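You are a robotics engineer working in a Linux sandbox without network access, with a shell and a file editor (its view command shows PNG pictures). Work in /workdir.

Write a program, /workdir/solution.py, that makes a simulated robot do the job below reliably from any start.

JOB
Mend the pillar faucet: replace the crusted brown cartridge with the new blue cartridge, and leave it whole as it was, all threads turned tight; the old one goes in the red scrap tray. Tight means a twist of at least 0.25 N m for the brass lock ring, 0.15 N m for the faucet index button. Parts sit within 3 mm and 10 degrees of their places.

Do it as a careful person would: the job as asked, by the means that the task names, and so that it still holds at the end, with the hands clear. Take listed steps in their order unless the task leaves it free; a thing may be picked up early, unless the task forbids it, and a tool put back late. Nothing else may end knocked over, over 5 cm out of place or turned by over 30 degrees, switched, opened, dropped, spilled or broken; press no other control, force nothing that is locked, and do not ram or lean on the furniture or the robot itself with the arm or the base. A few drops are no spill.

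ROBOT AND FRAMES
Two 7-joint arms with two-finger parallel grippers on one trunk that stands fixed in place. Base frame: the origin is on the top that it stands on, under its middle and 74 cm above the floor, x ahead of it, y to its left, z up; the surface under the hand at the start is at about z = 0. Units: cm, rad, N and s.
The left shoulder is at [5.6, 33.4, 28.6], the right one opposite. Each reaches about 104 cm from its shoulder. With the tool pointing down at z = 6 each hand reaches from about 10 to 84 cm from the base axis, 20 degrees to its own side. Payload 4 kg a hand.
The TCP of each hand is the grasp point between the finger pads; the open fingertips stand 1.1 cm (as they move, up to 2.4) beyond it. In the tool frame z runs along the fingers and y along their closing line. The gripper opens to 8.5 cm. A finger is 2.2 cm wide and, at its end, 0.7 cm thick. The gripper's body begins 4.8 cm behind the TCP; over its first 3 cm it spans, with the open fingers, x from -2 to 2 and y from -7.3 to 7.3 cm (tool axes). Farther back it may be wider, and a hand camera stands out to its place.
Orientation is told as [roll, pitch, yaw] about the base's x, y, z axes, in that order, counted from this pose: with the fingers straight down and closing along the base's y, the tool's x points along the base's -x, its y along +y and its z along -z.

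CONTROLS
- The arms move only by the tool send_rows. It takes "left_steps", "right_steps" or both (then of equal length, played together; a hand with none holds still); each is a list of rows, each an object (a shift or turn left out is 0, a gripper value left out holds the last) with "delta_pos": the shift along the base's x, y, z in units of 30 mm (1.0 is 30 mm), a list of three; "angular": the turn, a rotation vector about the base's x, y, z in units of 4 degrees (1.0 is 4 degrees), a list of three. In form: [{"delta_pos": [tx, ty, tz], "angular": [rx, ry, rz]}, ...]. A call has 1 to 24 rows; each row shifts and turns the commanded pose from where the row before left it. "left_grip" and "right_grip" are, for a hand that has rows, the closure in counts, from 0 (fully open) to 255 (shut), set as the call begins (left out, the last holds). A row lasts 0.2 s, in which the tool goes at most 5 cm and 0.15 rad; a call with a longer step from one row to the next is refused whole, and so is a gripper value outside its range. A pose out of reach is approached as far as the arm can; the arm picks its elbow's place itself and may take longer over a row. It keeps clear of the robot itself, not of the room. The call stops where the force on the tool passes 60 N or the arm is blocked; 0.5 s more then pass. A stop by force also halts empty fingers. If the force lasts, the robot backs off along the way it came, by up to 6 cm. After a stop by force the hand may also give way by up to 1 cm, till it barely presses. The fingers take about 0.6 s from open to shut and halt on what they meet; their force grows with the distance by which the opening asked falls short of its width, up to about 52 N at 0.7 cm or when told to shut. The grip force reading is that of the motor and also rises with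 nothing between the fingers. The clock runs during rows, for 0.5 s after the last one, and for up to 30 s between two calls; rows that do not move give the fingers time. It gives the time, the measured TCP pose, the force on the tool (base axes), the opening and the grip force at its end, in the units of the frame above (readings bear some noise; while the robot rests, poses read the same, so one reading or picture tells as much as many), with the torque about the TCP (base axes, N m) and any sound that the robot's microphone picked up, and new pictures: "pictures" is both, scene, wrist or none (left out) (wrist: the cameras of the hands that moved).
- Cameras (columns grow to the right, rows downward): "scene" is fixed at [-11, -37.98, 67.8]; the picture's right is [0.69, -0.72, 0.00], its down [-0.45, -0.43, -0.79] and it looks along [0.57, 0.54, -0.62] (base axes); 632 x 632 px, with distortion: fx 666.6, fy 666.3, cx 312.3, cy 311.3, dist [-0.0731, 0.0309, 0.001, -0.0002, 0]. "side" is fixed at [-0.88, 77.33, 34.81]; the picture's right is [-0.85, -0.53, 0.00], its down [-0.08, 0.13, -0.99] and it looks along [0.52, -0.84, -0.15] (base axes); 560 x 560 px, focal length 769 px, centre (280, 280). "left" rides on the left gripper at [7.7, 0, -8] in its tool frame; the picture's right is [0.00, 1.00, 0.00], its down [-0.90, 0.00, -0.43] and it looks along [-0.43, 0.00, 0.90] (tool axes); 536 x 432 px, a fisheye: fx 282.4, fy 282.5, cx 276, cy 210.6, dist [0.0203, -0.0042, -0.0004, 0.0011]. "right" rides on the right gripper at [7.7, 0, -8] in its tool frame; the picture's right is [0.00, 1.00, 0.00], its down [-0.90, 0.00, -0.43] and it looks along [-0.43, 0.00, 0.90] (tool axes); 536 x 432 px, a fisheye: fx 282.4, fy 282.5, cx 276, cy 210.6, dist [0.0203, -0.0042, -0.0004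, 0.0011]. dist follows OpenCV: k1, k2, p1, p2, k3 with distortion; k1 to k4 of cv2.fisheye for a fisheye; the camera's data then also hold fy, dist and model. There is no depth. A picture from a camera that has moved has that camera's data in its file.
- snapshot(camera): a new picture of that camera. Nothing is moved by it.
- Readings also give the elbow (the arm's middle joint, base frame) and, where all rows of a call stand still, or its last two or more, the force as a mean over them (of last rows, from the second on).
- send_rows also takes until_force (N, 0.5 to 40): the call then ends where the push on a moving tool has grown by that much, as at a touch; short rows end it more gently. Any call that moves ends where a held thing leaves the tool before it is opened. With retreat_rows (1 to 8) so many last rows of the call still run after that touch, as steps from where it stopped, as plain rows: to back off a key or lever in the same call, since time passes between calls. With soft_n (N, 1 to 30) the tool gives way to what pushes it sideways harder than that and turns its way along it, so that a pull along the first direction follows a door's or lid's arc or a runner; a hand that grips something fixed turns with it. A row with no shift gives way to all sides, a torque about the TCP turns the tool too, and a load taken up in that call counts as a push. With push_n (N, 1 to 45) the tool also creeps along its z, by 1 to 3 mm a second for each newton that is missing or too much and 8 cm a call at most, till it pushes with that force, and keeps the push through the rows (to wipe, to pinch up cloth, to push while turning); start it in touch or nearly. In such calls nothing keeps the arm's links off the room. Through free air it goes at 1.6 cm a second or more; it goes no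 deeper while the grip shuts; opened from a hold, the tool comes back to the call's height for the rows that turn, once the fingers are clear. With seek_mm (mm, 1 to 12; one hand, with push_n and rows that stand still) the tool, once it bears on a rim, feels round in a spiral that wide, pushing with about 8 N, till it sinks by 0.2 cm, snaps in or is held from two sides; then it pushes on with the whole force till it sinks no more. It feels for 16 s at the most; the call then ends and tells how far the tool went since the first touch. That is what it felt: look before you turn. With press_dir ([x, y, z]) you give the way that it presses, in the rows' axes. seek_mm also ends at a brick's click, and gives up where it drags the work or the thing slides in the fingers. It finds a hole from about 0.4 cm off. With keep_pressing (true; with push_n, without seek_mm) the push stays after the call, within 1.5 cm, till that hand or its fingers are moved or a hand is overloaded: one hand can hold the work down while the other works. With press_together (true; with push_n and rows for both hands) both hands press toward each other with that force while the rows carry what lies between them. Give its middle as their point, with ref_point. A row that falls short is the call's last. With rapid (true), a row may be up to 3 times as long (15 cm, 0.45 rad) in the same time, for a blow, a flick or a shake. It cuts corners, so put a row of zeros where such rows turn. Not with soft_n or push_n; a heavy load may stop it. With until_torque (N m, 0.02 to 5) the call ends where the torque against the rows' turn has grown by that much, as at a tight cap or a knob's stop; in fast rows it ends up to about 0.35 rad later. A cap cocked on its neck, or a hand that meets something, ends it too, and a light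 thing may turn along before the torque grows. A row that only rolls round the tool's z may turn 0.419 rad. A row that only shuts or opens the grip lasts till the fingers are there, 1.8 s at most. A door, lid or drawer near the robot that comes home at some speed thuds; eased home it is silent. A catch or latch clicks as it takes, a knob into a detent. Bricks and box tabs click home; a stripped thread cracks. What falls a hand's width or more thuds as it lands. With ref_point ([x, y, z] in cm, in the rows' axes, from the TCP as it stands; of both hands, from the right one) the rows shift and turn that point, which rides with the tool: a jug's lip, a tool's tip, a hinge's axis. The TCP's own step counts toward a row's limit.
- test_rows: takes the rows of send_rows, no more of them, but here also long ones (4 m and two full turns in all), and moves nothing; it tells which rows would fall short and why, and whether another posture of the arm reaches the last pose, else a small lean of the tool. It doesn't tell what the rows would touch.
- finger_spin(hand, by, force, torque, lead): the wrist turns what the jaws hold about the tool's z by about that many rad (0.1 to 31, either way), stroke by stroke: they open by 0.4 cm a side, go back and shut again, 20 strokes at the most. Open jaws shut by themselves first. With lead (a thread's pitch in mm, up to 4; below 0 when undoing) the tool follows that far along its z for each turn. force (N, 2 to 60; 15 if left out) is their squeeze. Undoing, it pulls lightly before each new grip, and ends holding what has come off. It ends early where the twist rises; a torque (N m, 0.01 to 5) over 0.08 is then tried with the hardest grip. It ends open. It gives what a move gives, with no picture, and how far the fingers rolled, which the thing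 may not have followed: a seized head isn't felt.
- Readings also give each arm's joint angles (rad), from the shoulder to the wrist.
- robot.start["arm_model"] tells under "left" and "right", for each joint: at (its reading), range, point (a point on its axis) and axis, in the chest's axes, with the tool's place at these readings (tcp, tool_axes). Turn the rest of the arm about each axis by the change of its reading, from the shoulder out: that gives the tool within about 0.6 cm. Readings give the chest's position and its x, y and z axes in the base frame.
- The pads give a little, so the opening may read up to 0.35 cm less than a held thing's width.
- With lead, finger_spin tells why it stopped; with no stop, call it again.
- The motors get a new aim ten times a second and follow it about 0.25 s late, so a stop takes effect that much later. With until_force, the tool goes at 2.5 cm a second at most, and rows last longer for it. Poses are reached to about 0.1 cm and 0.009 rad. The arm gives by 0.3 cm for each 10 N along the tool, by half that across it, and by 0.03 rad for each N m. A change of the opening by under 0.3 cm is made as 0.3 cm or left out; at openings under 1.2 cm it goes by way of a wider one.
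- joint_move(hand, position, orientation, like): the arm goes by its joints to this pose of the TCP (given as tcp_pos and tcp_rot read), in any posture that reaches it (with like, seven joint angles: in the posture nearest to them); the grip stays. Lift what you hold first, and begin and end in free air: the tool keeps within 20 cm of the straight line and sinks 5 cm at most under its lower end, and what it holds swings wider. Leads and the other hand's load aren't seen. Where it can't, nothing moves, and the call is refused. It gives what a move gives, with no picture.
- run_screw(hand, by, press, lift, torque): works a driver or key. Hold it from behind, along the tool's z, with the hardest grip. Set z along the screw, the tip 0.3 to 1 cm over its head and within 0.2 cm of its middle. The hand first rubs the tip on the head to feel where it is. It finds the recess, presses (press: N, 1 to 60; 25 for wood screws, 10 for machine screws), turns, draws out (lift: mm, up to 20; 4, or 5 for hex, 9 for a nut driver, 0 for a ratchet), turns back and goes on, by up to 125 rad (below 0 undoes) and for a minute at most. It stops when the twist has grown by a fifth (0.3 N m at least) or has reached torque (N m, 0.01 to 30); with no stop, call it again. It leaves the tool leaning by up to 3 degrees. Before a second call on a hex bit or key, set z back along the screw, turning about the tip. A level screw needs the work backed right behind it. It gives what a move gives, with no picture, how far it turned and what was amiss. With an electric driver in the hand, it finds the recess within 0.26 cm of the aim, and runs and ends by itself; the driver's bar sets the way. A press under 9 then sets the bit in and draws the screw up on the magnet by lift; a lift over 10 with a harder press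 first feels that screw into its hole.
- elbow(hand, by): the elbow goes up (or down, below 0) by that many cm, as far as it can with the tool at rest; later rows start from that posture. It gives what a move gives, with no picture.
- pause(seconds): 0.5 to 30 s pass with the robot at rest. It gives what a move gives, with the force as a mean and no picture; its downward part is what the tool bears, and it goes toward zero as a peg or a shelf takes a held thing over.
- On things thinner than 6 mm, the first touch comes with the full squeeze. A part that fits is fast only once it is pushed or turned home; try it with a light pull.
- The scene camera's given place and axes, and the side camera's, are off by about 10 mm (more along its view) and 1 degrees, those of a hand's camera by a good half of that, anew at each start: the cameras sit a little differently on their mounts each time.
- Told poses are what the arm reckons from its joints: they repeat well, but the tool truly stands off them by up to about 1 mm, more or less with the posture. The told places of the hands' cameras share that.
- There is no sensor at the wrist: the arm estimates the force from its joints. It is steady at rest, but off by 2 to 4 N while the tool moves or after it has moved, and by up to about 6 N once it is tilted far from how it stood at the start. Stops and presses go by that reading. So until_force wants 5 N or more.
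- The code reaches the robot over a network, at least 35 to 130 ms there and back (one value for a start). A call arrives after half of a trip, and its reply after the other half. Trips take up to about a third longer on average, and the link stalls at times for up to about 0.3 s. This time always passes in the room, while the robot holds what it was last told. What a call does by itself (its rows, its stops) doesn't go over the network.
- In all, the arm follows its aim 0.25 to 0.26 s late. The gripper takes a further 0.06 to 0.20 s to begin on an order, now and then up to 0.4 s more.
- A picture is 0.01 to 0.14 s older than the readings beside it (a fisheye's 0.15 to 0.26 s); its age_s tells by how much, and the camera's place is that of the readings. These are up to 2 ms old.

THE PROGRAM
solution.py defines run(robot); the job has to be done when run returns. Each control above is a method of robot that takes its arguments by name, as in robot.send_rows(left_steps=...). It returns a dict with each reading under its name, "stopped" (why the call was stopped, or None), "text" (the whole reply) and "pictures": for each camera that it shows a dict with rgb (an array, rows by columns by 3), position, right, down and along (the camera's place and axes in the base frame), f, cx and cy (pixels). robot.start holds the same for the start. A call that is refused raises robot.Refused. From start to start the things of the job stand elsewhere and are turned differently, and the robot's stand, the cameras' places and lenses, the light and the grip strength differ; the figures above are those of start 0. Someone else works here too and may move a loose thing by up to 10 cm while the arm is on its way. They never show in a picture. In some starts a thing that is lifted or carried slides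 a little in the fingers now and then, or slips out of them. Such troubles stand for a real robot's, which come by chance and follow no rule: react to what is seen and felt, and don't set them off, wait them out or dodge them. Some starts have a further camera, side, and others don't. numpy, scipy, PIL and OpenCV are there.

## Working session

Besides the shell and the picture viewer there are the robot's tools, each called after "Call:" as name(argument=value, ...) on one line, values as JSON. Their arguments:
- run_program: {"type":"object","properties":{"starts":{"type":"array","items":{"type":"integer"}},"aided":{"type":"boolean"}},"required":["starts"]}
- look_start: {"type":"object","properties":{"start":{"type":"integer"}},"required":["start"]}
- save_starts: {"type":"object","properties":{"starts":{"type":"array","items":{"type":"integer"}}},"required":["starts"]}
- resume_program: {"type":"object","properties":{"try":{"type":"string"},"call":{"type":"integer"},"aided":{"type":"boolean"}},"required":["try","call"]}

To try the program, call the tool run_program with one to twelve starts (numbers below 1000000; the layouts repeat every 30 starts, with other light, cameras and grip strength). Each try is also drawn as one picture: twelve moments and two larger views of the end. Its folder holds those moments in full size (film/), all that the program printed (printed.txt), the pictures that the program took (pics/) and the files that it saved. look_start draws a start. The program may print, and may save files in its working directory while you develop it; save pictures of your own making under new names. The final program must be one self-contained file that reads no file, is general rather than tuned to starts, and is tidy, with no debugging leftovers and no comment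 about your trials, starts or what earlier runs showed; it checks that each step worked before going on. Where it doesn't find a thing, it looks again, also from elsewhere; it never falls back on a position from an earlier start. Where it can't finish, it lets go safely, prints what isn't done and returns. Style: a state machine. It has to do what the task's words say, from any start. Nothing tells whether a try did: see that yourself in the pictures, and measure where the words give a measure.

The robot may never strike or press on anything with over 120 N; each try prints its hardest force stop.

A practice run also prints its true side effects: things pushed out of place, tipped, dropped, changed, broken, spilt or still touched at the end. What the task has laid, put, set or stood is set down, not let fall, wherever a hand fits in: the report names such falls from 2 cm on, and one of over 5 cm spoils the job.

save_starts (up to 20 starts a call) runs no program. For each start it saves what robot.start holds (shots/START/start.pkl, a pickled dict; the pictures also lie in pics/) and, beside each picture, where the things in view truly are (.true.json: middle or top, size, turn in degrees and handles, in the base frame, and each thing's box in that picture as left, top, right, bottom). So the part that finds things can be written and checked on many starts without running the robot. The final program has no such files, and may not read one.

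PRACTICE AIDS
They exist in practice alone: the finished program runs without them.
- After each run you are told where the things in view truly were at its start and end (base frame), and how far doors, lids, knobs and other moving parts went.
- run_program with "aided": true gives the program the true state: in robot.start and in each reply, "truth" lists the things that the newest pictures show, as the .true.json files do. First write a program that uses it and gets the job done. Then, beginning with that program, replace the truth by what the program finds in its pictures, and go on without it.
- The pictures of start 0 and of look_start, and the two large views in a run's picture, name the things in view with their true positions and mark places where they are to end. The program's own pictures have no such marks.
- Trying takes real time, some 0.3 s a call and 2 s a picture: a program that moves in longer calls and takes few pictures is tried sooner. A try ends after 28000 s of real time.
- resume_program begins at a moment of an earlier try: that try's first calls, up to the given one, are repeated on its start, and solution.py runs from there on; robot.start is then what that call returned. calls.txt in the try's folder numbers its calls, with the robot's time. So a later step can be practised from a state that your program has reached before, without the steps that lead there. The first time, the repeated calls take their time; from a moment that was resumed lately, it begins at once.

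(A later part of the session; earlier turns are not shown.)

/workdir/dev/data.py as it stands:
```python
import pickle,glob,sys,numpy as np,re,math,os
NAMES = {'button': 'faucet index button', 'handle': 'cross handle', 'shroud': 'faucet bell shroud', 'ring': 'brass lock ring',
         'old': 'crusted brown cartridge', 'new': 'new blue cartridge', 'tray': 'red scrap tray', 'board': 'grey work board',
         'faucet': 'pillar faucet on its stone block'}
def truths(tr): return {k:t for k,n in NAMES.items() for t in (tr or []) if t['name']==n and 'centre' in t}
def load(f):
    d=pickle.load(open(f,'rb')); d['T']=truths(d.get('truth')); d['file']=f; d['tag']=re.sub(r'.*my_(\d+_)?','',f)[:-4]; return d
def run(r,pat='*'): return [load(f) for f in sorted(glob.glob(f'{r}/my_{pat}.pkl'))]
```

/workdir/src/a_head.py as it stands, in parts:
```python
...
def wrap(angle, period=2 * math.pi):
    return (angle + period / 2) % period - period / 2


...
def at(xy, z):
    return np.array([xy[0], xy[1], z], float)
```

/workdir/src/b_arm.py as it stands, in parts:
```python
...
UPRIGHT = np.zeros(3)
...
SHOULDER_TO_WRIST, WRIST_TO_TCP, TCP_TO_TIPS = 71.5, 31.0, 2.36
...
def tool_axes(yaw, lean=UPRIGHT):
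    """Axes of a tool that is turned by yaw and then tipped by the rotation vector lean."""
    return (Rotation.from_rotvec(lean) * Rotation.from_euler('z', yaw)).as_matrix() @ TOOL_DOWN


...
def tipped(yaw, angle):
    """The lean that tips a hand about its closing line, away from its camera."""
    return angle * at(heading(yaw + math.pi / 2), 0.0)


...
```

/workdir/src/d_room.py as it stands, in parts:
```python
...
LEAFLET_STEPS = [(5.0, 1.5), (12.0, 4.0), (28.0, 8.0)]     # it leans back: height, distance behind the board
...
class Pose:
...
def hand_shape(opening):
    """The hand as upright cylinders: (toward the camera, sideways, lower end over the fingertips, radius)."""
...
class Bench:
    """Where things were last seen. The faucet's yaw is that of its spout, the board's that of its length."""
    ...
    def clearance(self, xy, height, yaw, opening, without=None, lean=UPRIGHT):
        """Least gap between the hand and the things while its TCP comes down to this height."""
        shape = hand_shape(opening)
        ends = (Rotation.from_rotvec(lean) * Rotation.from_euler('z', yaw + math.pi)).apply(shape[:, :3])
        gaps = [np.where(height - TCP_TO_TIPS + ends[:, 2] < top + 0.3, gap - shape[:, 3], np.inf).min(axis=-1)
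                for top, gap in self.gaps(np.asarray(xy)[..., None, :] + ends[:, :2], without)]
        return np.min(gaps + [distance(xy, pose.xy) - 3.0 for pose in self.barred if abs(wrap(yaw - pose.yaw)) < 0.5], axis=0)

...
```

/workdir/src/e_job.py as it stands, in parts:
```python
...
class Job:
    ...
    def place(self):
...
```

View /workdir/v/a.png

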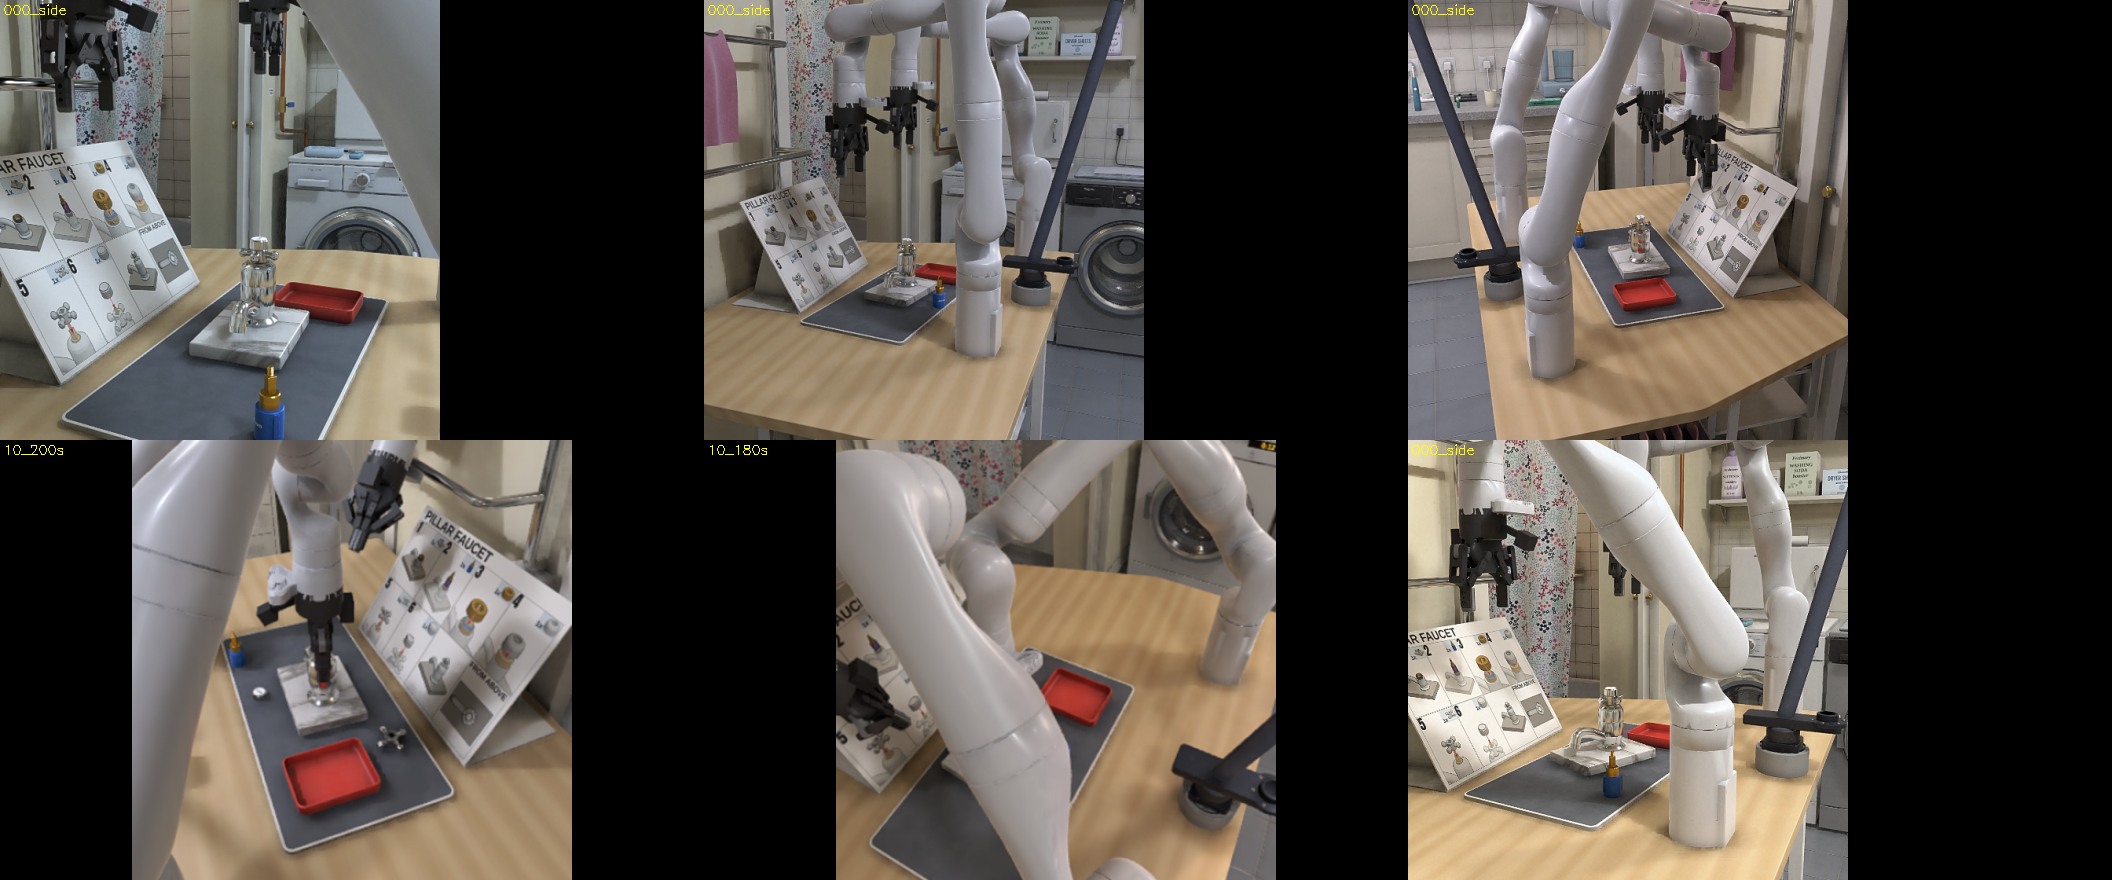

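```bash
cd /workdir && awk '/== take_off_shroud/{f=1} f' runs/034_start73/my_log.txt | grep -v "look\|find" | sed -n '14,34p' | cut -c1-170; echo ....; awk '/== take_off_old/{f=1} f' runs/034_start73/my_log.txt | grep -v "look\|find" | sed -n '8,40p' | cut -c1-170; cat dev/stats.py; python dev/stats.py runs/032_* runs/033_* | cut -c1-200
```

```text
[193.0] l n=24 d=[-5.81 -3.49 -9.9] w=-0.00 o=None: p=[24.08 3.91 8.0] rot=[0.002 -0.597 -2.599] F=[3.8 3.2 2.4] Tz=0.39 w=0.0 gf=28.5 j7=-0.403 e=[26 17 62]
[194.5] l n=4 d=[-0.97 -0.58 -1.65] w=0.00 o=None: p=[23.04 3.3 6.38] rot=[0.002 -0.597 -2.599] F=[2.5 0.0 2.4] Tz=-0.02 w=0.0 gf=29.4 j7=-0.372 e=[27 16 61]
[196.4] l n=10 d=[0.0 0.0 -2.0] w=0.00 o=None: p=[23.17 3.33 5.6] rot=[0.002 -0.597 -2.599] F=[3.3 0.7 4.0] Tz=0.05 w=0.0 gf=28.8 j7=-0.354 e=[28 16 61]
     | stopped in row 7 (left hand): the force on the tool changed by as much as was asked; the commanded pose now lies on the row's line, as far along as th
[198.4] l n=7 d=[0.0 0.0 -0.7] w=0.00 o=None: p=[23.15 3.3 5.59] rot=[0.003 -0.601 -2.601] F=[1.9 3.1 20.4] Tz=-0.06 w=0.0 gf=28.7 j7=-0.349 e=[28 16 60]
[199.7] r n=3 d=[0.0 0.0 0.0] w=0.00 o=None: p=[19.16 -2.68 11.18] rot=[-0.002 0.005 -0.253] F=[0.5 0.0 0.1] Tz=0.05 w=6.8 gf=0.0 j7=1.412 e=[18 -22 67]
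[201.6] r n=1 d=[0.0 0.0 0.0] w=0.00 o=0.0: p=[19.15 -2.7 11.19] rot=[-0.002 0.005 -0.253] F=[0.6 0.3 -0.5] Tz=0.06 w=5.08 gf=38.6 j7=1.414 e=[18 -22 67]
[204.1] r n=9 d=[0.0 0.0 0.5] w=0.00 o=None: p=[19.15 -2.7 11.19] rot=[-0.002 0.005 -0.253] F=[1.6 2.8 -15.8] Tz=0.06 w=5.08 gf=38.8 j7=1.412 e=[18 -22 67]
      left [1.9, 3.1, 20.4] [2.0, 2.9, 20.4] [23.15, 3.29, 5.59]
[206.6] r n=9 d=[0.0 0.0 0.5] w=0.00 o=None: p=[19.16 -2.63 12.14] rot=[-0.002 0.005 -0.253] F=[0.3 1.0 1.3] Tz=0.11 w=5.08 gf=39.0 j7=1.429 e=[18 -22 68]
     | heard: pop
      left [1.9, 3.1, 20.4] [2.0, 2.7, 20.2] [23.15, 3.28, 5.59]
[209.0] r n=9 d=[0.0 0.0 0.5] w=0.00 o=None: p=[19.13 -2.66 12.62] rot=[-0.002 0.005 -0.253] F=[-1.9 1.4 0.3] Tz=-0.07 w=5.08 gf=38.8 j7=1.438 e=[18 -23 68]
      left [1.9, 3.1, 20.4] [2.0, 2.7, 20.3] [23.15, 3.28, 5.59]
[211.4] r n=9 d=[0.0 0.0 0.5] w=0.00 o=None: p=[19.11 -2.71 13.07] rot=[-0.002 0.005 -0.253] F=[-1.0 2.1 0.3] Tz=0.01 w=5.08 gf=38.4 j7=1.447 e=[17 -23 68]
      left [1.9, 3.1, 20.4] [2.0, 2.6, 20.3] [23.14, 3.24, 5.59]
[212.7] r n=3 d=[0.0 0.0 0.0] w=0.00 o=None: p=[19.11 -2.71 13.07] rot=[-0.002 0.005 -0.253] F=[-0.9 2.0 0.4] Tz=0.02 w=5.08 gf=38.3 j7=1.447 e=[17 -23 68]
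[214.3] r n=5 d=[0.0 0.0 6.35] w=0.00 o=None: p=[19.14 -2.69 19.52] rot=[-0.002 0.005 -0.255] F=[0.4 1.4 0.7] Tz=-0.01 w=5.08 gf=39.3 j7=1.55 e=[14 -27 69]
[216.3] l n=6 d=[5.81 3.49 9.9] w=0.00 o=None: p=[28.98 6.76 14.82] rot=[0.003 -0.595 -2.599] F=[2.6 0.6 0.9] Tz=0.1 w=0.0 gf=28.6 j7=-0.506 e=[24 21 65]
[218.7] l n=5 d=[0.0 0.0 18.2] w=0.00 o=None: p=[28.94 6.68 32.94] rot=[0.002 -0.597 -2.599] F=[2.9 1.8 1.0] Tz=0.24 w=0.0 gf=29.0 j7=-0.824 e=[16 26 69]
[222.9] l n=14 d=[7.15 53.1 3.0] w=0.00 o=None: p=[36.09 59.72 35.87] rot=[0.002 -0.002 -2.602] F=[1.8 2.0 0.2] Tz=0.2 w=0.0 gf=29.2 j7=0.372 e=[16 35 69]
....
[360.1] r n=11 d=[0.0 0.0 -5.4] w=0.00 o=None: p=[19.3 -2.77 14.1] rot=[-0.005 0.0 -0.25] F=[-0.1 -1.3 1.8] Tz=0.19 w=3.96 gf=0.0 j7=1.574 e=[15 -23 68]
[361.5] r n=4 d=[0.0 0.0 -1.2] w=0.00 o=None: p=[19.23 -2.75 12.87] rot=[-0.005 0.0 -0.25] F=[1.3 0.5 1.2] Tz=0.14 w=3.96 gf=0.1 j7=1.557 e=[15 -22 68]
   hold [0.8, 0.8, 0.8, 0.9]
[366.1] l n=20 d=[0.0 0.0 0.0] w=2.68 o=0.0: p=[36.02 59.97 35.99] rot=[0.0 -0.002 -2.595] F=[0.7 0.9 0.2] Tz=0.23 w=0.0 gf=29.0 j7=-0.154 e=[7 49 68]
[367.9] l elbow: p=[36.0 59.97 36.0] rot=[0.0 -0.002 -2.599] F=[0.6 0.8 0.6] Tz=0.24 w=0.0 gf=29.3 j7=0.026 e=[9 44 69]
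[371.5] l n=14 d=[-6.08 -52.6 -18.2] w=0.00 o=None: p=[29.99 7.29 17.8] rot=[-0.004 -0.597 -2.597] F=[1.9 1.5 2.5] Tz=0.16 w=0.0 gf=28.2 j7=-1.122 e=[31 37 62]
[373.2] l elbow: p=[29.98 7.34 17.8] rot=[-0.002 -0.597 -2.597] F=[3.0 1.3 1.9] Tz=0.19 w=0.0 gf=28.7 j7=-0.862 e=[27 31 65]
[378.7] l n=24 d=[-5.66 -3.35 -9.56] w=-0.00 o=None: p=[24.27 4.03 8.18] rot=[-0.002 -0.597 -2.597] F=[3.0 0.5 2.0] Tz=0.08 w=0.0 gf=29.4 j7=-0.831 e=[32 28 61]
[380.3] l n=5 d=[-1.18 -0.7 -1.99] w=0.00 o=None: p=[23.02 3.27 6.25] rot=[-0.002 -0.597 -2.597] F=[1.5 2.8 3.2] Tz=0.37 w=0.0 gf=28.9 j7=-0.82 e=[34 26 60]
[381.4] l elbow: p=[23.04 3.29 6.26] rot=[-0.002 -0.597 -2.595] F=[1.4 2.0 1.0] Tz=0.09 w=0.0 gf=28.8 j7=-0.724 e=[33 25 60]
[383.3] l n=11 d=[0.0 0.0 -2.01] w=0.00 o=None: p=[23.08 3.28 5.59] rot=[-0.002 -0.597 -2.595] F=[2.9 1.3 2.1] Tz=0.1 w=0.0 gf=29.0 j7=-0.716 e=[33 25 60]
     | stopped in row 6 (left hand): the force on the tool changed by as much as was asked; the commanded pose now lies on the row's line, as far along as th
[385.4] l n=7 d=[0.0 0.0 -0.7] w=0.00 o=None: p=[23.08 3.28 5.58] rot=[0.0 -0.6 -2.599] F=[2.4 2.8 20.3] Tz=0.1 w=0.0 gf=29.3 j7=-0.712 e=[33 25 60]
[386.6] r n=3 d=[0.0 0.0 0.0] w=0.00 o=None: p=[19.23 -2.75 12.9] rot=[-0.005 0.0 -0.25] F=[1.3 0.5 1.1] Tz=0.14 w=3.96 gf=0.0 j7=1.557 e=[15 -22 68]
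[388.0] r n=1 d=[0.0 0.0 0.0] w=0.00 o=0.0: p=[19.23 -2.76 12.9] rot=[-0.005 0.0 -0.25] F=[1.6 0.1 1.7] Tz=0.12 w=2.09 gf=38.2 j7=1.557 e=[15 -22 68]
[391.0] r n=12 d=[0.0 0.0 0.8] w=0.00 o=None: p=[19.23 -2.78 13.39] rot=[-0.009 0.0 -0.25] F=[0.8 -1.5 -10.7] Tz=0.02 w=2.09 gf=38.4 j7=1.56 e=[15 -23 68]
      left [2.4, 2.8, 20.3] [2.4, 2.6, 20.3] [23.08, 3.27, 5.58]
[394.1] r n=12 d=[0.0 0.0 0.8] w=0.00 o=None: p=[19.2 -2.78 14.56] rot=[-0.005 0.0 -0.25] F=[0.0 1.1 -10.4] Tz=0.07 w=2.09 gf=38.6 j7=1.574 e=[15 -23 69]
      left [2.4, 2.8, 20.3] [2.6, 2.5, 20.3] [23.08, 3.27, 5.58]
[397.1] r n=12 d=[0.0 0.0 0.8] w=0.00 o=None: p=[19.24 -2.71 15.63] rot=[-0.005 0.0 -0.25] F=[-1.2 -0.3 -0.2] Tz=-0.03 w=2.09 gf=38.7 j7=1.587 e=[14 -24 69]
      left [2.4, 2.8, 20.3] [2.5, 2.4, 20.2] [23.08, 3.27, 5.58]
[400.2] r n=12 d=[0.0 0.0 0.8] w=0.00 o=None: p=[19.21 -2.74 16.38] rot=[-0.005 0.0 -0.25] F=[2.3 3.1 -1.2] Tz=0.19 w=2.09 gf=39.3 j7=1.593 e=[14 -25 69]
      left [2.4, 2.8, 20.3] [2.6, 2.5, 20.2] [23.08, 3.26, 5.58]
[401.4] r n=3 d=[0.0 0.0 0.0] w=0.00 o=None: p=[19.21 -2.74 16.38] rot=[-0.005 0.0 -0.25] F=[2.3 3.1 -1.2] Tz=0.18 w=2.09 gf=39.1 j7=1.593 e=[14 -25 69]
[402.7] r n=3 d=[0.0 0.0 3.4] w=0.00 o=None: p=[19.29 -2.78 19.85] rot=[-0.005 0.0 -0.25] F=[-1.0 -0.6 0.5] Tz=0.1 w=2.09 gf=38.9 j7=1.63 e=[12 -27 70]
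[404.5] l n=6 d=[5.8 3.5 9.9] w=0.00 o=None: p=[28.92 6.82 14.86] rot=[0.0 -0.595 -2.595] F=[2.1 1.6 0.2] Tz=0.04 w=0.0 gf=29.1 j7=-0.768 e=[28 29 64]
[406.2] l n=5 d=[0.0 -0.0 18.21] w=0.00 o=None: p=[28.83 6.76 33.01] rot=[0.0 -0.592 -2.597] F=[3.8 0.5 1.7] Tz=-0.06 w=0.0 gf=29.0 j7=-0.974 e=[18 31 69]
[409.6] l n=14 d=[7.16 53.21 3.0] w=0.00 o=None: p=[35.92 60.05 35.89] rot=[-0.003 -0.003 -2.597] F=[1.9 0.1 1.3] Tz=0.16 w=0.0 gf=29.6 j7=0.239 e=[14 38 70]
[415.8] l joint_move: p=[36.07 60.0 36.05] rot=[0.002 -0.002 0.998] F=[0.0 1.0 -0.9] Tz=0.08 w=0.0 gf=28.2 j7=1.953 e=[8 66 55]
== put_away_old
[417.2] r n=4 d=[3.37 -13.04 -0.0] w=-0.27 o=None: p=[22.53 -15.86 19.51] rot=[-0.005 0.0 -0.522] F=[1.6 1.2 0.5] Tz=0.18 w=2.09 gf=39.2 j7=1.819 e=[6 -34 71]
[418.5] r n=3 d=[0.0 0.0 0.0] w=0.00 o=None: p=[22.54 -15.77 19.49] rot=[-0.005 0.0 -0.522] F=[2.2 -0.5 -0.6] Tz=0.13 w=2.09 gf=38.5 j7=1.817 e=[6 -33 71]
     T crusted brown cartridge [22.5, -15.8, 17.3] -99.0 tilt 0
import sys,re,glob
for r in sorted(sys.argv[1:],key=lambda r:(r.split('_')[0],int(r.split('start')[1]))):
    L=open(r+'/my_log.txt').read().split('\n'); st=''; pull={}; tw={}; pr={}; rs={}; gf=0; push={}
    for l in L:
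        if l.startswith('=='): st=l[3:]
        g=re.search(r'F=\[\S+ \S+ (\S+)\].* gf=(\S+)',l)
        if g:
            f=float(g[1]); gf=max(gf,float(g[2]))
            if st.startswith('take_off'): pull[st[9:]]=max(pull.get(st[9:],0),-f)
            if st.startswith(('fasten','place')): k=st.split('_')[1]; push[k]=max(push.get(k,0),f)
        g=re.match(r'\s+(twist|proud|rests) (\w+) (\S+)',l)
        if g: {'twist':tw,'proud':pr,'rests':rs}[g[1]][g[2]]=float(g[3])
    f=lambda d,ks,n=2:' '.join(f'{d[k]:.{n}f}' if k in d else '-' for k in ks.split())
    print(r[5:].replace('_start','/').ljust(10),f'g{gf:.0f} pull',f(pull,'handle shroud old',0),'| push',f(push,'shroud',0),'| rest',f(rs,'new ring shroud handle button'),'| proud',f(pr,'new ring shroud handle button'),'| tw',f(tw,'ring button'),'|',sum('snap' in l for l in L),'crack'*any('crack' in l for l in L),'thud'*any('thud' in l for l in L))
032/60     g42 pull 0 16 7 | push 23 | rest 0.03 0.01 0.04 -0.12 0.09 | proud 0.13 -0.05 0.01 0.07 0.09 | tw 0.77 0.36 | 1  
032/61     g42 pull 1 13 16 | push 24 | rest 0.10 0.00 0.00 -0.07 0.02 | proud 0.20 -0.01 0.08 0.12 0.10 | tw 0.82 0.38 | 1  
032/62     g49 pull 4 6 19 | push 22 | rest 0.06 -0.05 -0.08 0.01 0.06 | proud 0.16 -0.09 0.00 0.05 0.05 | tw 0.66 0.36 | 1  
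032/65     g42 pull 0 15 8 | push 20 | rest 0.04 0.00 -0.09 -0.05 0.14 | proud 0.14 -0.06 0.03 0.09 0.08 | tw 0.70 0.36 | 1  thud
032/66     g43 pull 1 14 8 | push 30 | rest 0.06 -0.15 0.00 0.00 0.09 | proud 0.16 -0.07 0.06 0.09 0.09 | tw 0.46 0.31 | 1  
032/69     g38 pull 2 14 8 | push 24 | rest 0.13 -0.14 -0.07 -0.07 0.07 | proud 0.22 0.00 0.07 0.11 0.11 | tw 0.69 0.45 | 1  
032/72     g42 pull 2 8 - | push - | rest - - - - - | proud - - - - - | tw - - | 0  
032/73     g40 pull 2 15 11 | push 34 | rest 0.53 -0.21 1.75 -0.06 0.10 | proud 0.21 -0.02 0.07 0.12 0.13 | tw 0.92 0.24 | 1  
032/74     g40 pull 3 10 13 | push 31 | rest 0.07 0.05 -0.01 0.03 0.14 | proud 0.18 0.00 0.07 0.14 0.13 | tw 0.60 0.43 | 1  
032/76     g43 pull 1 14 8 | push 28 | rest 0.12 -0.11 -0.12 -0.08 0.14 | proud 0.16 -0.01 0.06 0.11 0.12 | tw 0.64 0.27 | 1  
032/77     g42 pull 1 12 13 | push 37 | rest 0.10 0.00 0.02 -0.01 0.28 | proud 0.23 -0.04 0.06 0.12 0.11 | tw 0.66 0.26 | 1  
032/81     g37 pull 2 13 14 | push 35 | rest 0.01 -0.04 -0.02 -0.09 0.07 | proud 0.10 -0.07 0.01 0.05 0.03 | tw 0.80 0.37 | 1  
033/63     g50 pull 3 10 11 | push 20 | rest 0.00 0.04 -0.04 -0.04 -0.02 | proud 0.12 -0.05 0.03 0.06 0.07 | tw 0.69 0.33 | 1  
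033/64     g42 pull 1 15 10 | push 23 | rest 0.10 0.05 0.00 -0.02 0.11 | proud 0.21 -0.09 0.04 0.09 0.08 | tw 0.94 0.36 | 1  
033/65     g41 pull 0 16 8 | push 26 | rest 0.09 0.02 -0.01 -0.10 0.12 | proud 0.16 -0.06 0.04 0.08 0.06 | tw 0.50 0.43 | 1  
033/67     g41 pull 3 18 10 | push 30 | rest 0.07 0.00 0.05 -0.12 0.07 | proud 0.15 -0.05 0.03 0.10 0.07 | tw 1.01 0.34 | 1  
033/72     g41 pull 2 9 14 | push 24 | rest 0.14 -0.11 -0.10 -0.08 0.10 | proud 0.24 0.01 0.09 0.15 0.16 | tw 0.83 0.33 | 1  
033/84     g49 pull 1 6 19 | push - | rest - - - - - | proud - - - - - | tw - - | 0  
033/85     g44 pull 3 7 10 | push 18 | rest 0.14 -0.03 -0.06 -0.08 0.05 | proud 0.19 -0.02 0.07 0.12 0.13 | tw 0.58 0.23 | 1  
033/87     g39 pull 3 8 10 | push 22 | rest 0.07 -0.07 -0.03 -0.08 0.12 | proud 0.20 -0.05 0.04 0.10 0.11 | tw 0.74 0.32 | 1  
033/88     g49 pull 1 6 19 | push - | rest - - - - - | proud - - - - - | tw - - | 0  
033/89     g52 pull 2 14 7 | push 25 | rest 0.00 -0.12 -0.03 -0.08 0.12 | proud 0.13 -0.09 -0.01 0.08 0.04 | tw 0.48 0.32 | 1  
```

```bash
cd /workdir && cat dev/t13.py | head -60; ls shots | tr '\n' ' '; ls shots/0 shots/0/pics; cat src/c_eye.py
```

```text
from env import *
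import env
L=[]; env.LOG=lambda *a: L.append(' '.join(map(str,a)))
for k in MARKS: object.__setattr__(MARKS[k],'least_fit',0.0)
def bench(d):
    b=Bench(); b.faucet=tpose(d,'faucet'); b.board=tpose(d,'board'); b.board.yaw=np.pi/2+wrap(b.board.yaw-np.pi/2,np.pi); b.tray=tpose(d,'tray')
    for k in PARTS:
        if k in d['T'] and distance(tpose(d,k).xy,b.faucet.xy)>2: b.loose[k]=tpose(d,k)
    return b
fit=lambda: float(L[-1].split('fit')[1][:5])
if __name__=='__main__':
  for k in sys.argv[1].split(','):
    for r in sorted(glob.glob('runs/024_*')):
        ds=run(r,'*_fell_'+k); es=run(r,'*_end')
        if len(ds)<2 or k not in ds[0]['T']: continue
        b=bench(es[0]); t=tpose(ds[0],k); o=f"{r[-2:]} {k} {ds[0]['T'][k]['tilt']:3d} fl{b.floor(t.xy)}"
        for look in ('fallen '+k,k):
            ps=[];fs=[]
            for d in ds: ps.append(find_part(View(d,d["mount"]),b,look,t,4.0)); fs.append(fit())
            o+=f" | {look[:3]} {fs[0]:.2f} {fs[1]:.2f} d{distance(ps[0].xy,ps[1].xy):.2f} e{distance(ps[0].xy,t.xy):.1f}"
        look='fallen '+k if ds[0]['T'][k]['tilt']>10 else k; o+=' | wide'
        for d in es[:4]:
            v=View(d,d['mount']); p=find_part(v,b,look,Pose(v.place[:2]),30.); o+=f" {fit():.2f}{'+' if distance(p.xy,t.xy)<3.2 else '-'}"
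        print(o)
0 1 10 11 12 13 14 15 16 17 18 19 2 20 21 22 23 24 25 26 27 28 29 3 4 5 6 7 8 9 shots/0:
pics
start.pkl

shots/0/pics:
000_left.json
000_left.png
000_left.true.json
000_right.json
000_right.png
000_right.true.json
000_scene.json
000_scene.png
000_scene.true.json
000_side.json
000_side.png
000_side.true.json


# ---------------------------------------------------------------------------- finding things

@dataclass(frozen=True)
class Mark:
    """The outline by which a thing is known."""
    outline: Outline
    height: float       # over the thing's foot
    least_fit: float
    cell: float = 0.1
    swing: float = 0.0  # turn to either side within which it shows all its looks

    def find(self, view, floor, near, reach, swing=math.pi, allowed=None, slack=0.0):
        """The thing's pose within reach and swing of the pose near, or None."""
        step = 1.5 * self.cell / np.linalg.norm(self.outline.points, axis=1).max()
        count = math.ceil(min(swing, self.swing) / step)
        z = floor + self.height
        pose, fit = view.search(self.outline, z, near.xy, reach, near.yaw + step * np.arange(-count, count + 1), self.cell, allowed)
        self.note(view, pose, fit)  # DEV
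        if fit < self.least_fit - slack:
            return None
        return view.refine(self.outline, pose, z, turns=count > 0)[0] if self.outline.channel else pose

    def note(self, view, pose, fit):  # DEV
        LOG('     find', [k for k, m in MARKS.items() if m is self][0], np.round(pose.xy, 2), round(pose.yaw, 2), f'fit {fit:.2f}', '' if fit >= self.least_fit else 'NO')  # DEV


def lying_cartridge():
    """The flanks and shoulders of a cartridge that lies along x, with its collar at the origin."""
    flanks = [(x, radius) for start, end, radius in ((-4.0, -0.9, 1.55), (-0.6, 0.6, 1.05), (0.9, 2.4, 0.52), (2.7, 3.5, 0.28))
              for x in np.arange(start, end + 0.01, 0.15)]
    shoulders = [(x, y) for x, ys in ((-4.35, (0.15, 0.45, 0.75, 1.05)), (-0.75, (1.2, 1.35)), (0.75, (0.65, 0.8))) for y in ys]
    points, steps = np.array(flanks + shoulders), np.array([(0.0, 1.0)] * len(flanks) + [(1.0, 0.0)] * len(shoulders))
    return Outline(points, steps, channel='') + Outline(points * (1, -1), steps)


MARKS = {
    'board': Mark(-rectangle((26.1, 13.1), 1.5, 0.7), BOARD_TOP, 0.4, cell=0.4, swing=0.6),
    'faucet': Mark(rectangle(BLOCK_HALF, 0.5, 0.3, (BLOCK_SHIFT, 0.0), wall=1.7), 1.85, 0.52, cell=0.2, swing=math.pi / 2),
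    'tray': Mark(rectangle(TRAY_HALF, 1.2, 0.4, channel='red', wall=2.0), 2.4, 0.6, cell=0.3, swing=math.pi / 2),
    'button': Mark(circle(1.1), 1.4, 0.66),
    'handle': Mark(circle(1.2, 24) + -rectangle((0.52, 0.52), 0.12, 0.13), 1.8, 0.57, swing=math.pi / 4),
    'shroud': Mark(-circle(1.12), 3.0, 0.7),
    'ring': Mark(circle(2.15, channel='brass') + -circle(1.12, 24), 1.8, 0.58),
    'new': Mark(circle(1.03, channel='brass'), 5.0, 0.45),
    'old': Mark(circle(1.03, channel='olive'), 5.0, 0.5),
    'fallen button': Mark(circle(1.3, 24, channel='') + circle(0.33, 32), 1.4, 0.64),
    'fallen shroud': Mark(circle(2.35, channel=''), 2.9, 0.6),
    'fallen ring': Mark(-circle(1.12, channel='brass'), 0.2, 0.6),
    'fallen old': Mark(lying_cartridge(), 1.8, 0.5, cell=0.15, swing=math.pi),
    'fallen new': Mark(lying_cartridge(), BODY_RADIUS, 0.55, cell=0.15, swing=math.pi),
}
LOOKS = {'button': ('fallen button', 'button'), 'handle': ('handle',), 'shroud': ('shroud', 'fallen shroud'),
         'ring': ('fallen ring', 'ring'), 'old': ('fallen old', 'old'), 'new': ('fallen new', 'new')}   # the more telling one first
COLOURS = {'new': ('blue', 0.45, 3.0), 'old': ('olive', 0.12, 0.3)}
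BUTTON_SEAT = PARTS['button'].seat
LABEL_HEIGHT, LABEL_HALF_ANGLE, LABEL_TURN = 2.05, 0.6, math.pi / 2


def find_whole_faucet(view, near):
    """The block looks the same from both ends; the button tells on which side the pillar stands."""
    block = MARKS['faucet'].find(view, BOARD_TOP, Pose(near, math.pi / 2), 22.0)
    if block is None:
        return None
    ends = [block, Pose(block.place((2 * BLOCK_SHIFT, 0.0)), block.yaw + math.pi)]
    return next((pose for pose in ends if MARKS['button'].find(view, BUTTON_SEAT, pose, 1.5)), None)


def find_part(view, bench, look, near, reach, not_at=(), slack=0.0):
    """A part that has this look within reach of the pose near, and not where something else is known to be."""
    name, mark, floor = look.split()[-1], MARKS[look], bench.floor(near.xy)
    level = floor + mark.height

    def allowed(places):
        free = bench.board.local(places)[..., 1] > -BOARD_HALF[1] - 6.0
        for other, pose in bench.loose.items():
            free &= (other == name) | (distance(places, pose.xy) > PARTS[other].radius + 0.5)
        for xy in not_at:
            free &= distance(places, xy) > 1.5
        for z in np.linspace(level, NECK_TOP, 5):
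            pillar = view.place[:2] + (bench.faucet.xy - view.place[:2]) * (view.place[2] - level) / (view.place[2] - z)
            free &= distance(places, pillar) > 3.0
        if name in COLOURS:
            channel, least, size = COLOURS[name]
            coloured = view.tint(channel, places, min(level, floor + 2.5) if name == 'new' else level) > least
            free &= cv2.blur(coloured.astype(np.float32), (round(size / mark.cell),) * 2) > 0.05
        return free
    return mark.find(view, floor, near, reach, allowed=allowed, slack=slack)


def agreed_pose(views, bench, look, near):
    """The pose of a part with this look on which most of the views agree, or None.

    A mark that is taken at a wrong height falls on another place in each view, which tells a part's two ends apart.
    """
    for reach in (3.5, 2.0):
        poses = [pose for pose in (find_part(view, bench, look, near, reach) for view in views) if pose]
        if not poses:
            return None
        near = Pose(np.median([pose.xy for pose in poses], axis=0), poses[0].yaw)
    apart = 0.7 if look in ('fallen old', 'fallen new') else 0.3
    period = 2 * (MARKS[look].swing or math.pi)
    same = max(([other for other in poses if distance(pose.xy, other.xy) < apart and abs(wrap(pose.yaw - other.yaw, period)) < 0.2]
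                for pose in poses), key=len)
    LOG('     agree', look, len(same), 'of', len(views), np.round([p.xy for p in poses], 2).tolist())  # DEV
    if len(same) <= max(len(views) / 2, 1):
        return None
    turn = np.mean([wrap(pose.yaw - same[0].yaw, period) for pose in same])
    return Pose(np.mean([pose.xy for pose in same], axis=0), same[0].yaw + turn)


def cross_bearings(views, places):
    """Where the lines of sight to the places meet. Along such a line a collar's foot may pass for its top."""
    along = np.array([heading(bearing(place - view.place[:2])) for view, place in zip(views, places)])
    lines = np.vstack([turned(along, math.pi / 2), 0.15 * along])
    wanted = np.sum(lines * np.vstack([places, places]), axis=1)
    xy = np.linalg.lstsq(lines, wanted, rcond=None)[0]
    LOG('     cross', np.round(xy, 2), np.round(lines @ xy - wanted, 2))  # DEV
    if np.abs(lines @ xy - wanted).max() > 0.35:
        raise Trouble('the views of the new cartridge do not agree')
    return xy


def cartridge_yaw(views, xy, floor):
    """The new cartridge's yaw, from the white lettering on its side; None if that isn't seen."""
    angles = np.arange(72) * math.pi / 36
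    rim = xy + BODY_RADIUS * np.array([heading(angle) for angle in angles])
    heights = floor + LABEL_HEIGHT + np.array([-0.7, -0.55, -0.15, 0.0, 0.15, 0.55, 0.7])[:, None]
    total, weights = np.zeros(72), np.full(72, 0.02)
    for view in views:
        pale = view.values('pale', rim[None], heights)
        streak = (pale[2:5].mean(axis=0) - np.maximum(pale[:2].mean(axis=0), pale[5:].mean(axis=0))) / (pale.mean(axis=0) + 15)
        weight = np.maximum(np.cos(angles - bearing(view.place[:2] - xy)) - 0.45, 0) * np.isfinite(streak)
        total += weight * np.clip(np.nan_to_num(streak), 0, 0.2)
        weights += weight
    nearness = np.clip((LABEL_HALF_ANGLE + 0.15 - np.abs(wrap(angles[:, None] - angles))) / 0.3, 0, 1)
    lettering = nearness @ (total / weights) / nearness.sum(axis=1)
    LOG('     label', np.round(lettering[::3] * 100).astype(int))  # DEV
    return angles[np.argmax(lettering)] - LABEL_TURN if lettering.max() > 0.03 else None


class Eye:
    """The hand camera, and how it sits on its mount."""

    def __init__(self, arm):
        self.arm, self.mount = arm, np.zeros(6)
        self.count, self.known = 0, {}  # DEV

    def look(self):
        self.arm.rest()
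        reply = self.arm.robot.snapshot(camera=self.arm.hand)
        self.save(reply)  # DEV
        return View(reply['pictures'][self.arm.hand], self.mount)

    def save(self, r):  # DEV
        d = dict(r['pictures']['right']); d.update(tcp=self.arm.pos, R=self.arm.axes, truth=r.get('truth'), w=self.arm.width, mount=self.mount.copy())  # DEV
        pickle.dump(d, open(f'my_{self.count:03d}_{self.tag}.pkl', 'wb')); LOG('   look', self.count); self.count += 1  # DEV
        for t in r.get('truth') or []:  # DEV
            if 'centre' in t and 'yaw' in t:  # DEV
                old = self.known.get(t['name'])  # DEV
                if old is None or np.abs(np.array(old['centre']) - t['centre']).max() > 0.15 or abs(old['yaw'] - t['yaw']) > 1.5 or abs(old['tilt'] - t['tilt']) > 1.5:  # DEV
                    LOG('     T', t['name'], t['centre'], t['yaw'], 'tilt', t['tilt']); self.known[t['name']] = t  # DEV

    def calibrate(self, views, near):
        """Fits the mount and the faucet's pose to the block's and the button's edges in all views."""
        self.mount[:] = 0.0
        marks = [(MARKS['faucet'], BOARD_TOP), (MARKS['button'], BUTTON_SEAT)]
        state = np.array([*self.mount, *near.xy, near.yaw, 0.0, 0.0])

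        def residuals(s):
            self.mount[:] = s[:6]
            misses = np.concatenate([view.misses(outline, Pose(s[6:8], s[8]), z, traced) - s[9 + index]
                                     for view, outline, z, index, traced in sights])
            return np.concatenate([np.sign(misses) * spread * np.sqrt(np.log1p((misses / spread) ** 2)),
                                   0.5 * s[:3], 500 * s[3:6], 2 * s[9:]])
        for reach, spread in ((5.0, 3.0), (3.0, 0.5), (2.0, 0.5)):
            sights = []
            for view in views:
                for index, (mark, floor) in enumerate(marks):
                    pose = mark.find(view, floor, near, 2.5, swing=0.06, slack=0.2) if spread > 1 else Pose(state[6:8], state[8])
                    if pose is None:
                        raise Trouble('the faucet is not seen from all sides')
                    z = floor + mark.height
                    sights.append((view, mark.outline, z, index, view.trace(mark.outline, pose, z, reach)))
            state = least_squares(residuals, state, x_scale='jac').x
        share = np.sum(np.abs(residuals(state)) < 0.6) / sum(len(sight[1].points) for sight in sights)
        LOG('   calibrated', np.round(state, 3), f'share {share:.2f}')  # DEV
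        if share < 0.55:
            raise Trouble('the views of the faucet do not agree')
        return Pose(state[6:8], state[8])
```

```bash
cd /workdir && cat dev/env.py | head -50; python - <<'E'
import json,glob
for s in range(30):
    T={}
    for f in glob.glob(f'shots/{s}/pics/*.true.json'):
        d=json.load(open(f))
        for t in (d if isinstance(d,list) else d.get('things',[])):
            T.setdefault(t['name'],t)
    if s==0: print([(k,list(v.keys())) for k,v in T.items()][:3])
    g=lambda n:[ (v.get('centre') or v.get('middle'))[:2]+[v.get('yaw')] for k,v in T.items() if n in k and (v.get('centre') or v.get('middle'))][:1]
    print(s,'F',g('cross'),'N',g('new'),'B',g('board'),'L',g('leaflet'),'D',g('door'))
E
```

```text
import sys,os; sys.path.insert(0,'/workdir/dev')
from data import *
src=''.join(open('/workdir/src/'+f).read() for f in ('a_head.py','b_arm.py','d_room.py','c_sight.py','c_eye.py') if os.path.exists('/workdir/src/'+f))
exec(compile(src,'sol','exec'))
LOG=lambda *a: None
def tpose(d,k):
    t=d['T'][k]; yaw=wrap(math.radians(t['yaw'])+(0 if k=='tray' else math.pi)); xy=np.array(t['centre'][:2],float)
    return Pose(xy-2*heading(yaw) if k=='faucet' else xy,yaw)
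def draw(d,v,items,sc=2,crop=None):
    im=cv2.resize(np.ascontiguousarray(d['rgb'][:,:,::-1]),None,fx=sc,fy=sc,interpolation=cv2.INTER_CUBIC)
    for pts,col in items:
        for p in pts:
            if np.all(np.isfinite(p)) and np.abs(p).max()<2000: cv2.circle(im,tuple(np.rint(((p+0.5)*sc-0.5)*16).astype(int).tolist()),16,col,-1,cv2.LINE_AA,4)
    if crop: im=im[crop[1]*sc:crop[3]*sc,crop[0]*sc:crop[2]*sc].copy()
    cv2.putText(im,d['file'].split('start')[-1].replace('my_','')[:-4],(3,14),0,0.45,(0,255,255),1)
    return im
def sheet(ims,cols,out='/workdir/v/a.png'):
    h=max(i.shape[0] for i in ims);w=max(i.shape[1] for i in ims)
    W=np.zeros((h*((len(ims)+cols-1)//cols),w*cols,3),np.uint8)
    for k,i in enumerate(ims): W[h*(k//cols):h*(k//cols)+i.shape[0],w*(k%cols):w*(k%cols)+i.shape[1]]=i
    cv2.imwrite(out,W)
[('pillar faucet on its stone block', ['name', 'centre', 'size', 'yaw', 'tilt', 'foot_top_z', 'box']), ('new blue cartridge', ['name', 'centre', 'size', 'yaw', 'tilt', 'foot_top_z', 'box']), ('cross handle', ['name', 'centre', 'size', 'yaw', 'tilt', 'foot_top_z', 'box'])]
0 F [[37.9, 6.5, -96.0]] N [[26.8, 4.0, -163.0]] B [[34.2, 7.6, -90.0]] L [[61.1, 4.5, -92.0]] D [[80.0, 7.0, None]]
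1 F [[27.2, 8.9, -92.0]] N [[22.6, 31.0, 138.0]] B [[32.0, 12.1, -87.0]] L [[61.5, 2.4, -89.0]] D [[80.0, 17.0, None]]
2 F [[33.0, 7.3, -84.0]] N [[25.9, 29.3, 68.0]] B [[31.6, 8.9, -97.0]] L [[61.4, 9.3, -89.0]] D [[80.0, 17.0, None]]
3 F [[32.0, 9.5, -115.0]] N [[23.4, 26.8, 47.0]] B [[31.5, 11.8, -95.0]] L [[61.2, 15.4, -88.0]] D [[80.0, 17.0, None]]
4 F [[30.1, 7.7, -79.0]] N [[18.6, 23.0, -77.0]] B [[27.7, 9.1, -88.0]] L [[54.7, 8.3, -89.0]] D [[75.0, 22.0, None]]
5 F [[33.1, 6.1, -69.0]] N [[24.4, 25.2, 178.0]] B [[32.4, 7.6, -93.0]] L [[58.8, 14.6, -89.0]] D [[80.0, 17.0, None]]
6 F [[31.4, 10.3, -92.0]] N [[23.6, 29.7, 70.0]] B [[32.0, 10.6, -85.0]] L [[60.9, 16.6, -93.0]] D []
7 F [[29.2, 5.3, -86.0]] N [[19.3, 5.5, 176.0]] B [[29.0, 4.8, -88.0]] L [[56.3, 16.5, -90.0]] D [[75.0, 17.0, None]]
8 F [[30.4, 13.8, -111.0]] N [[16.3, 22.9, -153.0]] B [[28.7, 14.9, -89.0]] L [[54.5, 12.2, -88.0]] D [[75.0, 17.0, None]]
9 F [[32.0, 7.2, -82.0]] N [[23.3, 27.1, 20.0]] B [[32.6, 10.5, -88.0]] L [[59.5, 26.3, -89.0]] D [[80.0, 22.0, None]]
10 F [[36.3, 10.0, -81.0]] N [[20.7, 7.1, -138.0]] B [[32.3, 9.6, -86.0]] L [[60.5, 5.7, -90.0]] D [[80.0, 17.0, None]]
11 F [[30.9, 11.2, -94.0]] N [[23.6, 37.1, -125.0]] B [[28.5, 13.3, -94.0]] L [[56.0, 12.2, -88.0]] D [[75.0, 17.0, None]]
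12 F [[31.0, -0.7, -85.0]] N [[22.7, 17.1, 137.0]] B [[33.6, 3.0, -87.0]] L [[61.4, 0.7, -90.0]] D [[80.0, 7.0, None]]
13 F [[19.1, -2.7, -83.0]] N [[16.7, 12.0, 38.0]] B [[23.7, -0.6, -87.0]] L [[51.1, -9.2, -91.0]] D [[70.0, 2.0, None]]
14 F [[34.6, -8.9, -90.0]] N [[25.8, 15.4, 132.0]] B [[33.0, -5.4, -94.0]] L [[61.9, -7.8, -91.0]] D [[80.0, 2.0, None]]
15 F [[20.6, -3.7, -99.0]] N [[18.0, 12.6, 110.0]] B [] L [[50.9, -5.2, -92.0]] D [[70.0, 2.0, None]]
16 F [[29.3, 10.5, -91.0]] N [[23.1, 31.2, 24.0]] B [[33.0, 13.4, -94.0]] L [[61.4, 12.7, -89.0]] D [[80.0, 22.0, None]]
17 F [[35.2, 1.7, -84.0]] N [[25.8, 21.6, -31.0]] B [[32.0, 4.2, -97.0]] L [[59.9, 11.0, -90.0]] D [[80.0, 17.0, None]]
18 F [[31.7, 6.3, -81.0]] N [[26.5, 31.2, 10.0]] B [[33.2, 8.4, -93.0]] L [[60.6, 15.2, -94.0]] D []
19 F [[23.2, 6.8, -89.0]] N [[31.2, 30.3, 24.0]] B [[28.1, 8.3, -94.0]] L [[55.9, 6.9, -91.0]] D [[75.0, 12.0, None]]
20 F [[28.8, 7.9, -68.0]] N [[16.3, 10.2, -96.0]] B [[27.3, 9.4, -86.0]] L [[55.0, 20.7, -91.0]] D [[75.0, 22.0, None]]
21 F [[26.8, 7.2, -110.0]] N [[15.7, 19.7, 165.0]] B [[28.0, 9.8, -90.0]] L [[55.6, 2.3, -94.0]] D [[75.0, 12.0, None]]
22 F [[26.2, -0.7, -97.0]] N [[25.3, 17.7, -12.0]] B [[27.6, -1.1, -91.0]] L [[55.0, -2.5, -94.0]] D [[75.0, 2.0, None]]
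23 F [[32.3, 5.3, -89.0]] N [[21.1, 22.4, -101.0]] B [[33.2, 8.4, -91.0]] L [[59.4, 6.1, -91.0]] D [[80.0, 17.0, None]]
24 F [[31.4, 7.6, -101.0]] N [[20.2, 14.6, -133.0]] B [[31.6, 10.0, -96.0]] L [[60.6, 8.4, -89.0]] D []
25 F [[32.8, 4.9, -78.0]] N [[21.6, 22.8, -174.0]] B [[32.0, 6.8, -85.0]] L [[59.9, 21.4, -90.0]] D [[80.0, 17.0, None]]
26 F [[29.6, 7.5, -86.0]] N [[15.2, 12.3, 160.0]] B [[27.8, 8.5, -92.0]] L [[55.4, 4.3, -88.0]] D [[75.0, 12.0, None]]
27 F [[27.1, 4.7, -95.0]] N [[24.4, 22.0, 11.0]] B [[28.8, 7.7, -93.0]] L [[55.7, 6.4, -88.0]] D [[75.0, 12.0, None]]
28 F [[35.3, 2.0, -91.0]] N [[22.8, 19.1, -111.0]] B [[34.4, 2.6, -89.0]] L [[60.7, 2.3, -87.0]] D []
29 F [[36.0, 11.2, -89.0]] N [[22.3, 29.2, -87.0]] B [[33.6, 10.9, -92.0]] L [[61.0, 12.4, -93.0]] D [[80.0, 17.0, None]]
```

```bash
cd /workdir && cat > dev/t20.py <<'E'
from env import *
import env, json, glob
LEAFLET_STEPS[-1]=(math.inf,8.0)
_hs=hand_shape
def hand_shape2(o):
    s=_hs(o); s[3]=(0,0,33.0,5.0); return s
env.hand_shape=hand_shape2
def layout(s):
    T={}
    for f in glob.glob(f'shots/{s}/pics/*.true.json'):
        d=json.load(open(f))
        for t in (d if isinstance(d,list) else d.get('things',[])):
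            if 'centre' in t: T.setdefault(t['name'],t)
    g=lambda n:[v for k,v in T.items() if n in k][0]
    b=Bench(); P=lambda t,add=math.pi:Pose(np.array(t['centre'][:2],float),wrap(math.radians(t['yaw'])+add))
    b.faucet=P(g('cross')); b.loose['new']=P(g('new')); b.tray=P(g('tray'),0)
    b.board=P(g('board')) if s!=15 else Pose(np.array([23.5,-1.5]),math.pi/2)
    b.mounted=['ring','old']
    return b
def pts(xy,z,yaw,o,lean):
    s=env.hand_shape(o); s=np.vstack([s,[(0,0,h,4.5) for h in (14,18,22,26,30)]])
    return at(xy,z)+(Rotation.from_rotvec(lean)*Rotation.from_euler('z',yaw+math.pi)).apply(s[:,:3]+np.c_[0*s[:,:2],s[:,3]*0.6]),s[:,3]
def selfgap(b,tips,yaw,lean,ry):
    out=[]
    for z,o in ((8.8,6.8),(10.5,4.0),(13.7,2.1),(17,2.1),(17,5)):
      for back in (0,4,8):
        p,r=pts(b.faucet.xy,z,ry,o,UPRIGHT); t=at(tips,2.8)-back*tool_axes(yaw,lean)[:,2]; q,s=pts(t,t[2],yaw,0.0,lean)
        out.append((np.linalg.norm(p[:,None]-q[None],axis=2)-r[:,None]-s[None]).min())
    return min(out)
if __name__=='__main__':
    b=layout(28)
    for d,w in ((5,3.4),(6,4.0),(5,4.4)):
      for L in (0.35,0.45,0.6):
        o=''
        for aside in (-0.9,-0.6,-0.3,0.0,0.3,0.6,0.9,1.2,1.5):
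            tips=b.faucet.place((d,-w*(1 if aside>=0 else -1))); yaw=b.faucet.yaw+math.pi-aside; lean=tipped(yaw,-L)
            b.loose.clear(); bb=b.board; b.board=Pose(bb.xy+(30,0),bb.yaw)
            o+=f" {aside:+.1f}:{b.clearance(tips,2.8+0.4+TCP_TO_TIPS,yaw,0.0,lean=lean):4.1f}/{selfgap(b,tips,yaw,lean,-0.25):4.1f}"
            b.board=bb
        print(d,w,L,o)
E
python dev/t20.py
```

```text
5 3.4 0.35  -0.9:-3.5/-0.5 -0.6:-3.7/ 0.6 -0.3:-3.9/ 0.9 +0.0:-4.1/-1.2 +0.3:-3.9/-0.7 +0.6:-3.7/-0.3 +0.9:-3.5/ 0.0 +1.2:-3.2/ 0.2 +1.5:-3.1/ 0.3
5 3.4 0.45  -0.9:-3.5/ 0.6 -0.6:-3.7/ 1.6 -0.3:-3.9/ 2.0 +0.0:-4.1/-0.0 +0.3:-3.9/ 0.5 +0.6:-3.7/ 0.9 +0.9:-3.5/ 1.3 +1.2:-3.3/ 1.5 +1.5:-3.1/ 1.6
5 3.4 0.6  -0.9:-3.5/ 2.1 -0.6:-3.7/ 3.2 -0.3:-3.9/ 3.5 +0.0:-4.1/ 1.7 +0.3:-3.9/ 2.3 +0.6:-3.7/ 2.8 +0.9:-3.5/ 3.1 +1.2:-3.3/ 3.3 +1.5:-3.1/ 3.1
6 4.0 0.35  -0.9:-2.9/ 0.5 -0.6:-3.1/ 1.4 -0.3:-3.3/ 2.0 +0.0:-3.5/-0.1 +0.3:-3.3/ 0.4 +0.6:-3.1/ 0.8 +0.9:-2.9/ 1.0 +1.2:-2.6/ 1.1 +1.5:-2.5/ 1.0
6 4.0 0.45  -0.9:-2.9/ 1.5 -0.6:-3.1/ 2.4 -0.3:-3.3/ 3.1 +0.0:-3.5/ 1.0 +0.3:-3.3/ 1.6 +0.6:-3.1/ 2.0 +0.9:-2.9/ 2.3 +1.2:-2.7/ 2.3 +1.5:-2.5/ 2.2
6 4.0 0.6  -0.9:-2.9/ 3.0 -0.6:-3.1/ 4.1 -0.3:-3.3/ 4.5 +0.0:-3.5/ 2.8 +0.3:-3.3/ 3.4 +0.6:-3.1/ 3.8 +0.9:-2.9/ 4.1 +1.2:-2.7/ 4.1 +1.5:-2.5/ 3.7
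5 4.4 0.35  -0.9:-2.5/-0.4 -0.6:-2.7/ 0.5 -0.3:-2.9/ 1.1 +0.0:-3.1/-0.7 +0.3:-2.9/-0.0 +0.6:-2.7/ 0.5 +0.9:-2.5/ 0.9 +1.2:-2.2/ 1.2 +1.5:-2.1/ 1.3
5 4.4 0.45  -0.9:-2.5/ 0.7 -0.6:-2.7/ 1.5 -0.3:-2.9/ 2.3 +0.0:-3.1/ 0.4 +0.3:-2.9/ 1.1 +0.6:-2.7/ 1.7 +0.9:-2.5/ 2.1 +1.2:-2.3/ 2.4 +1.5:-2.1/ 2.5
5 4.4 0.6  -0.9:-2.5/ 2.3 -0.6:-2.7/ 3.2 -0.3:-2.9/ 4.0 +0.0:-3.1/ 2.1 +0.3:-2.9/ 2.8 +0.6:-2.7/ 3.5 +0.9:-2.5/ 3.9 +1.2:-2.3/ 4.2 +1.5:-2.1/ 4.0
```

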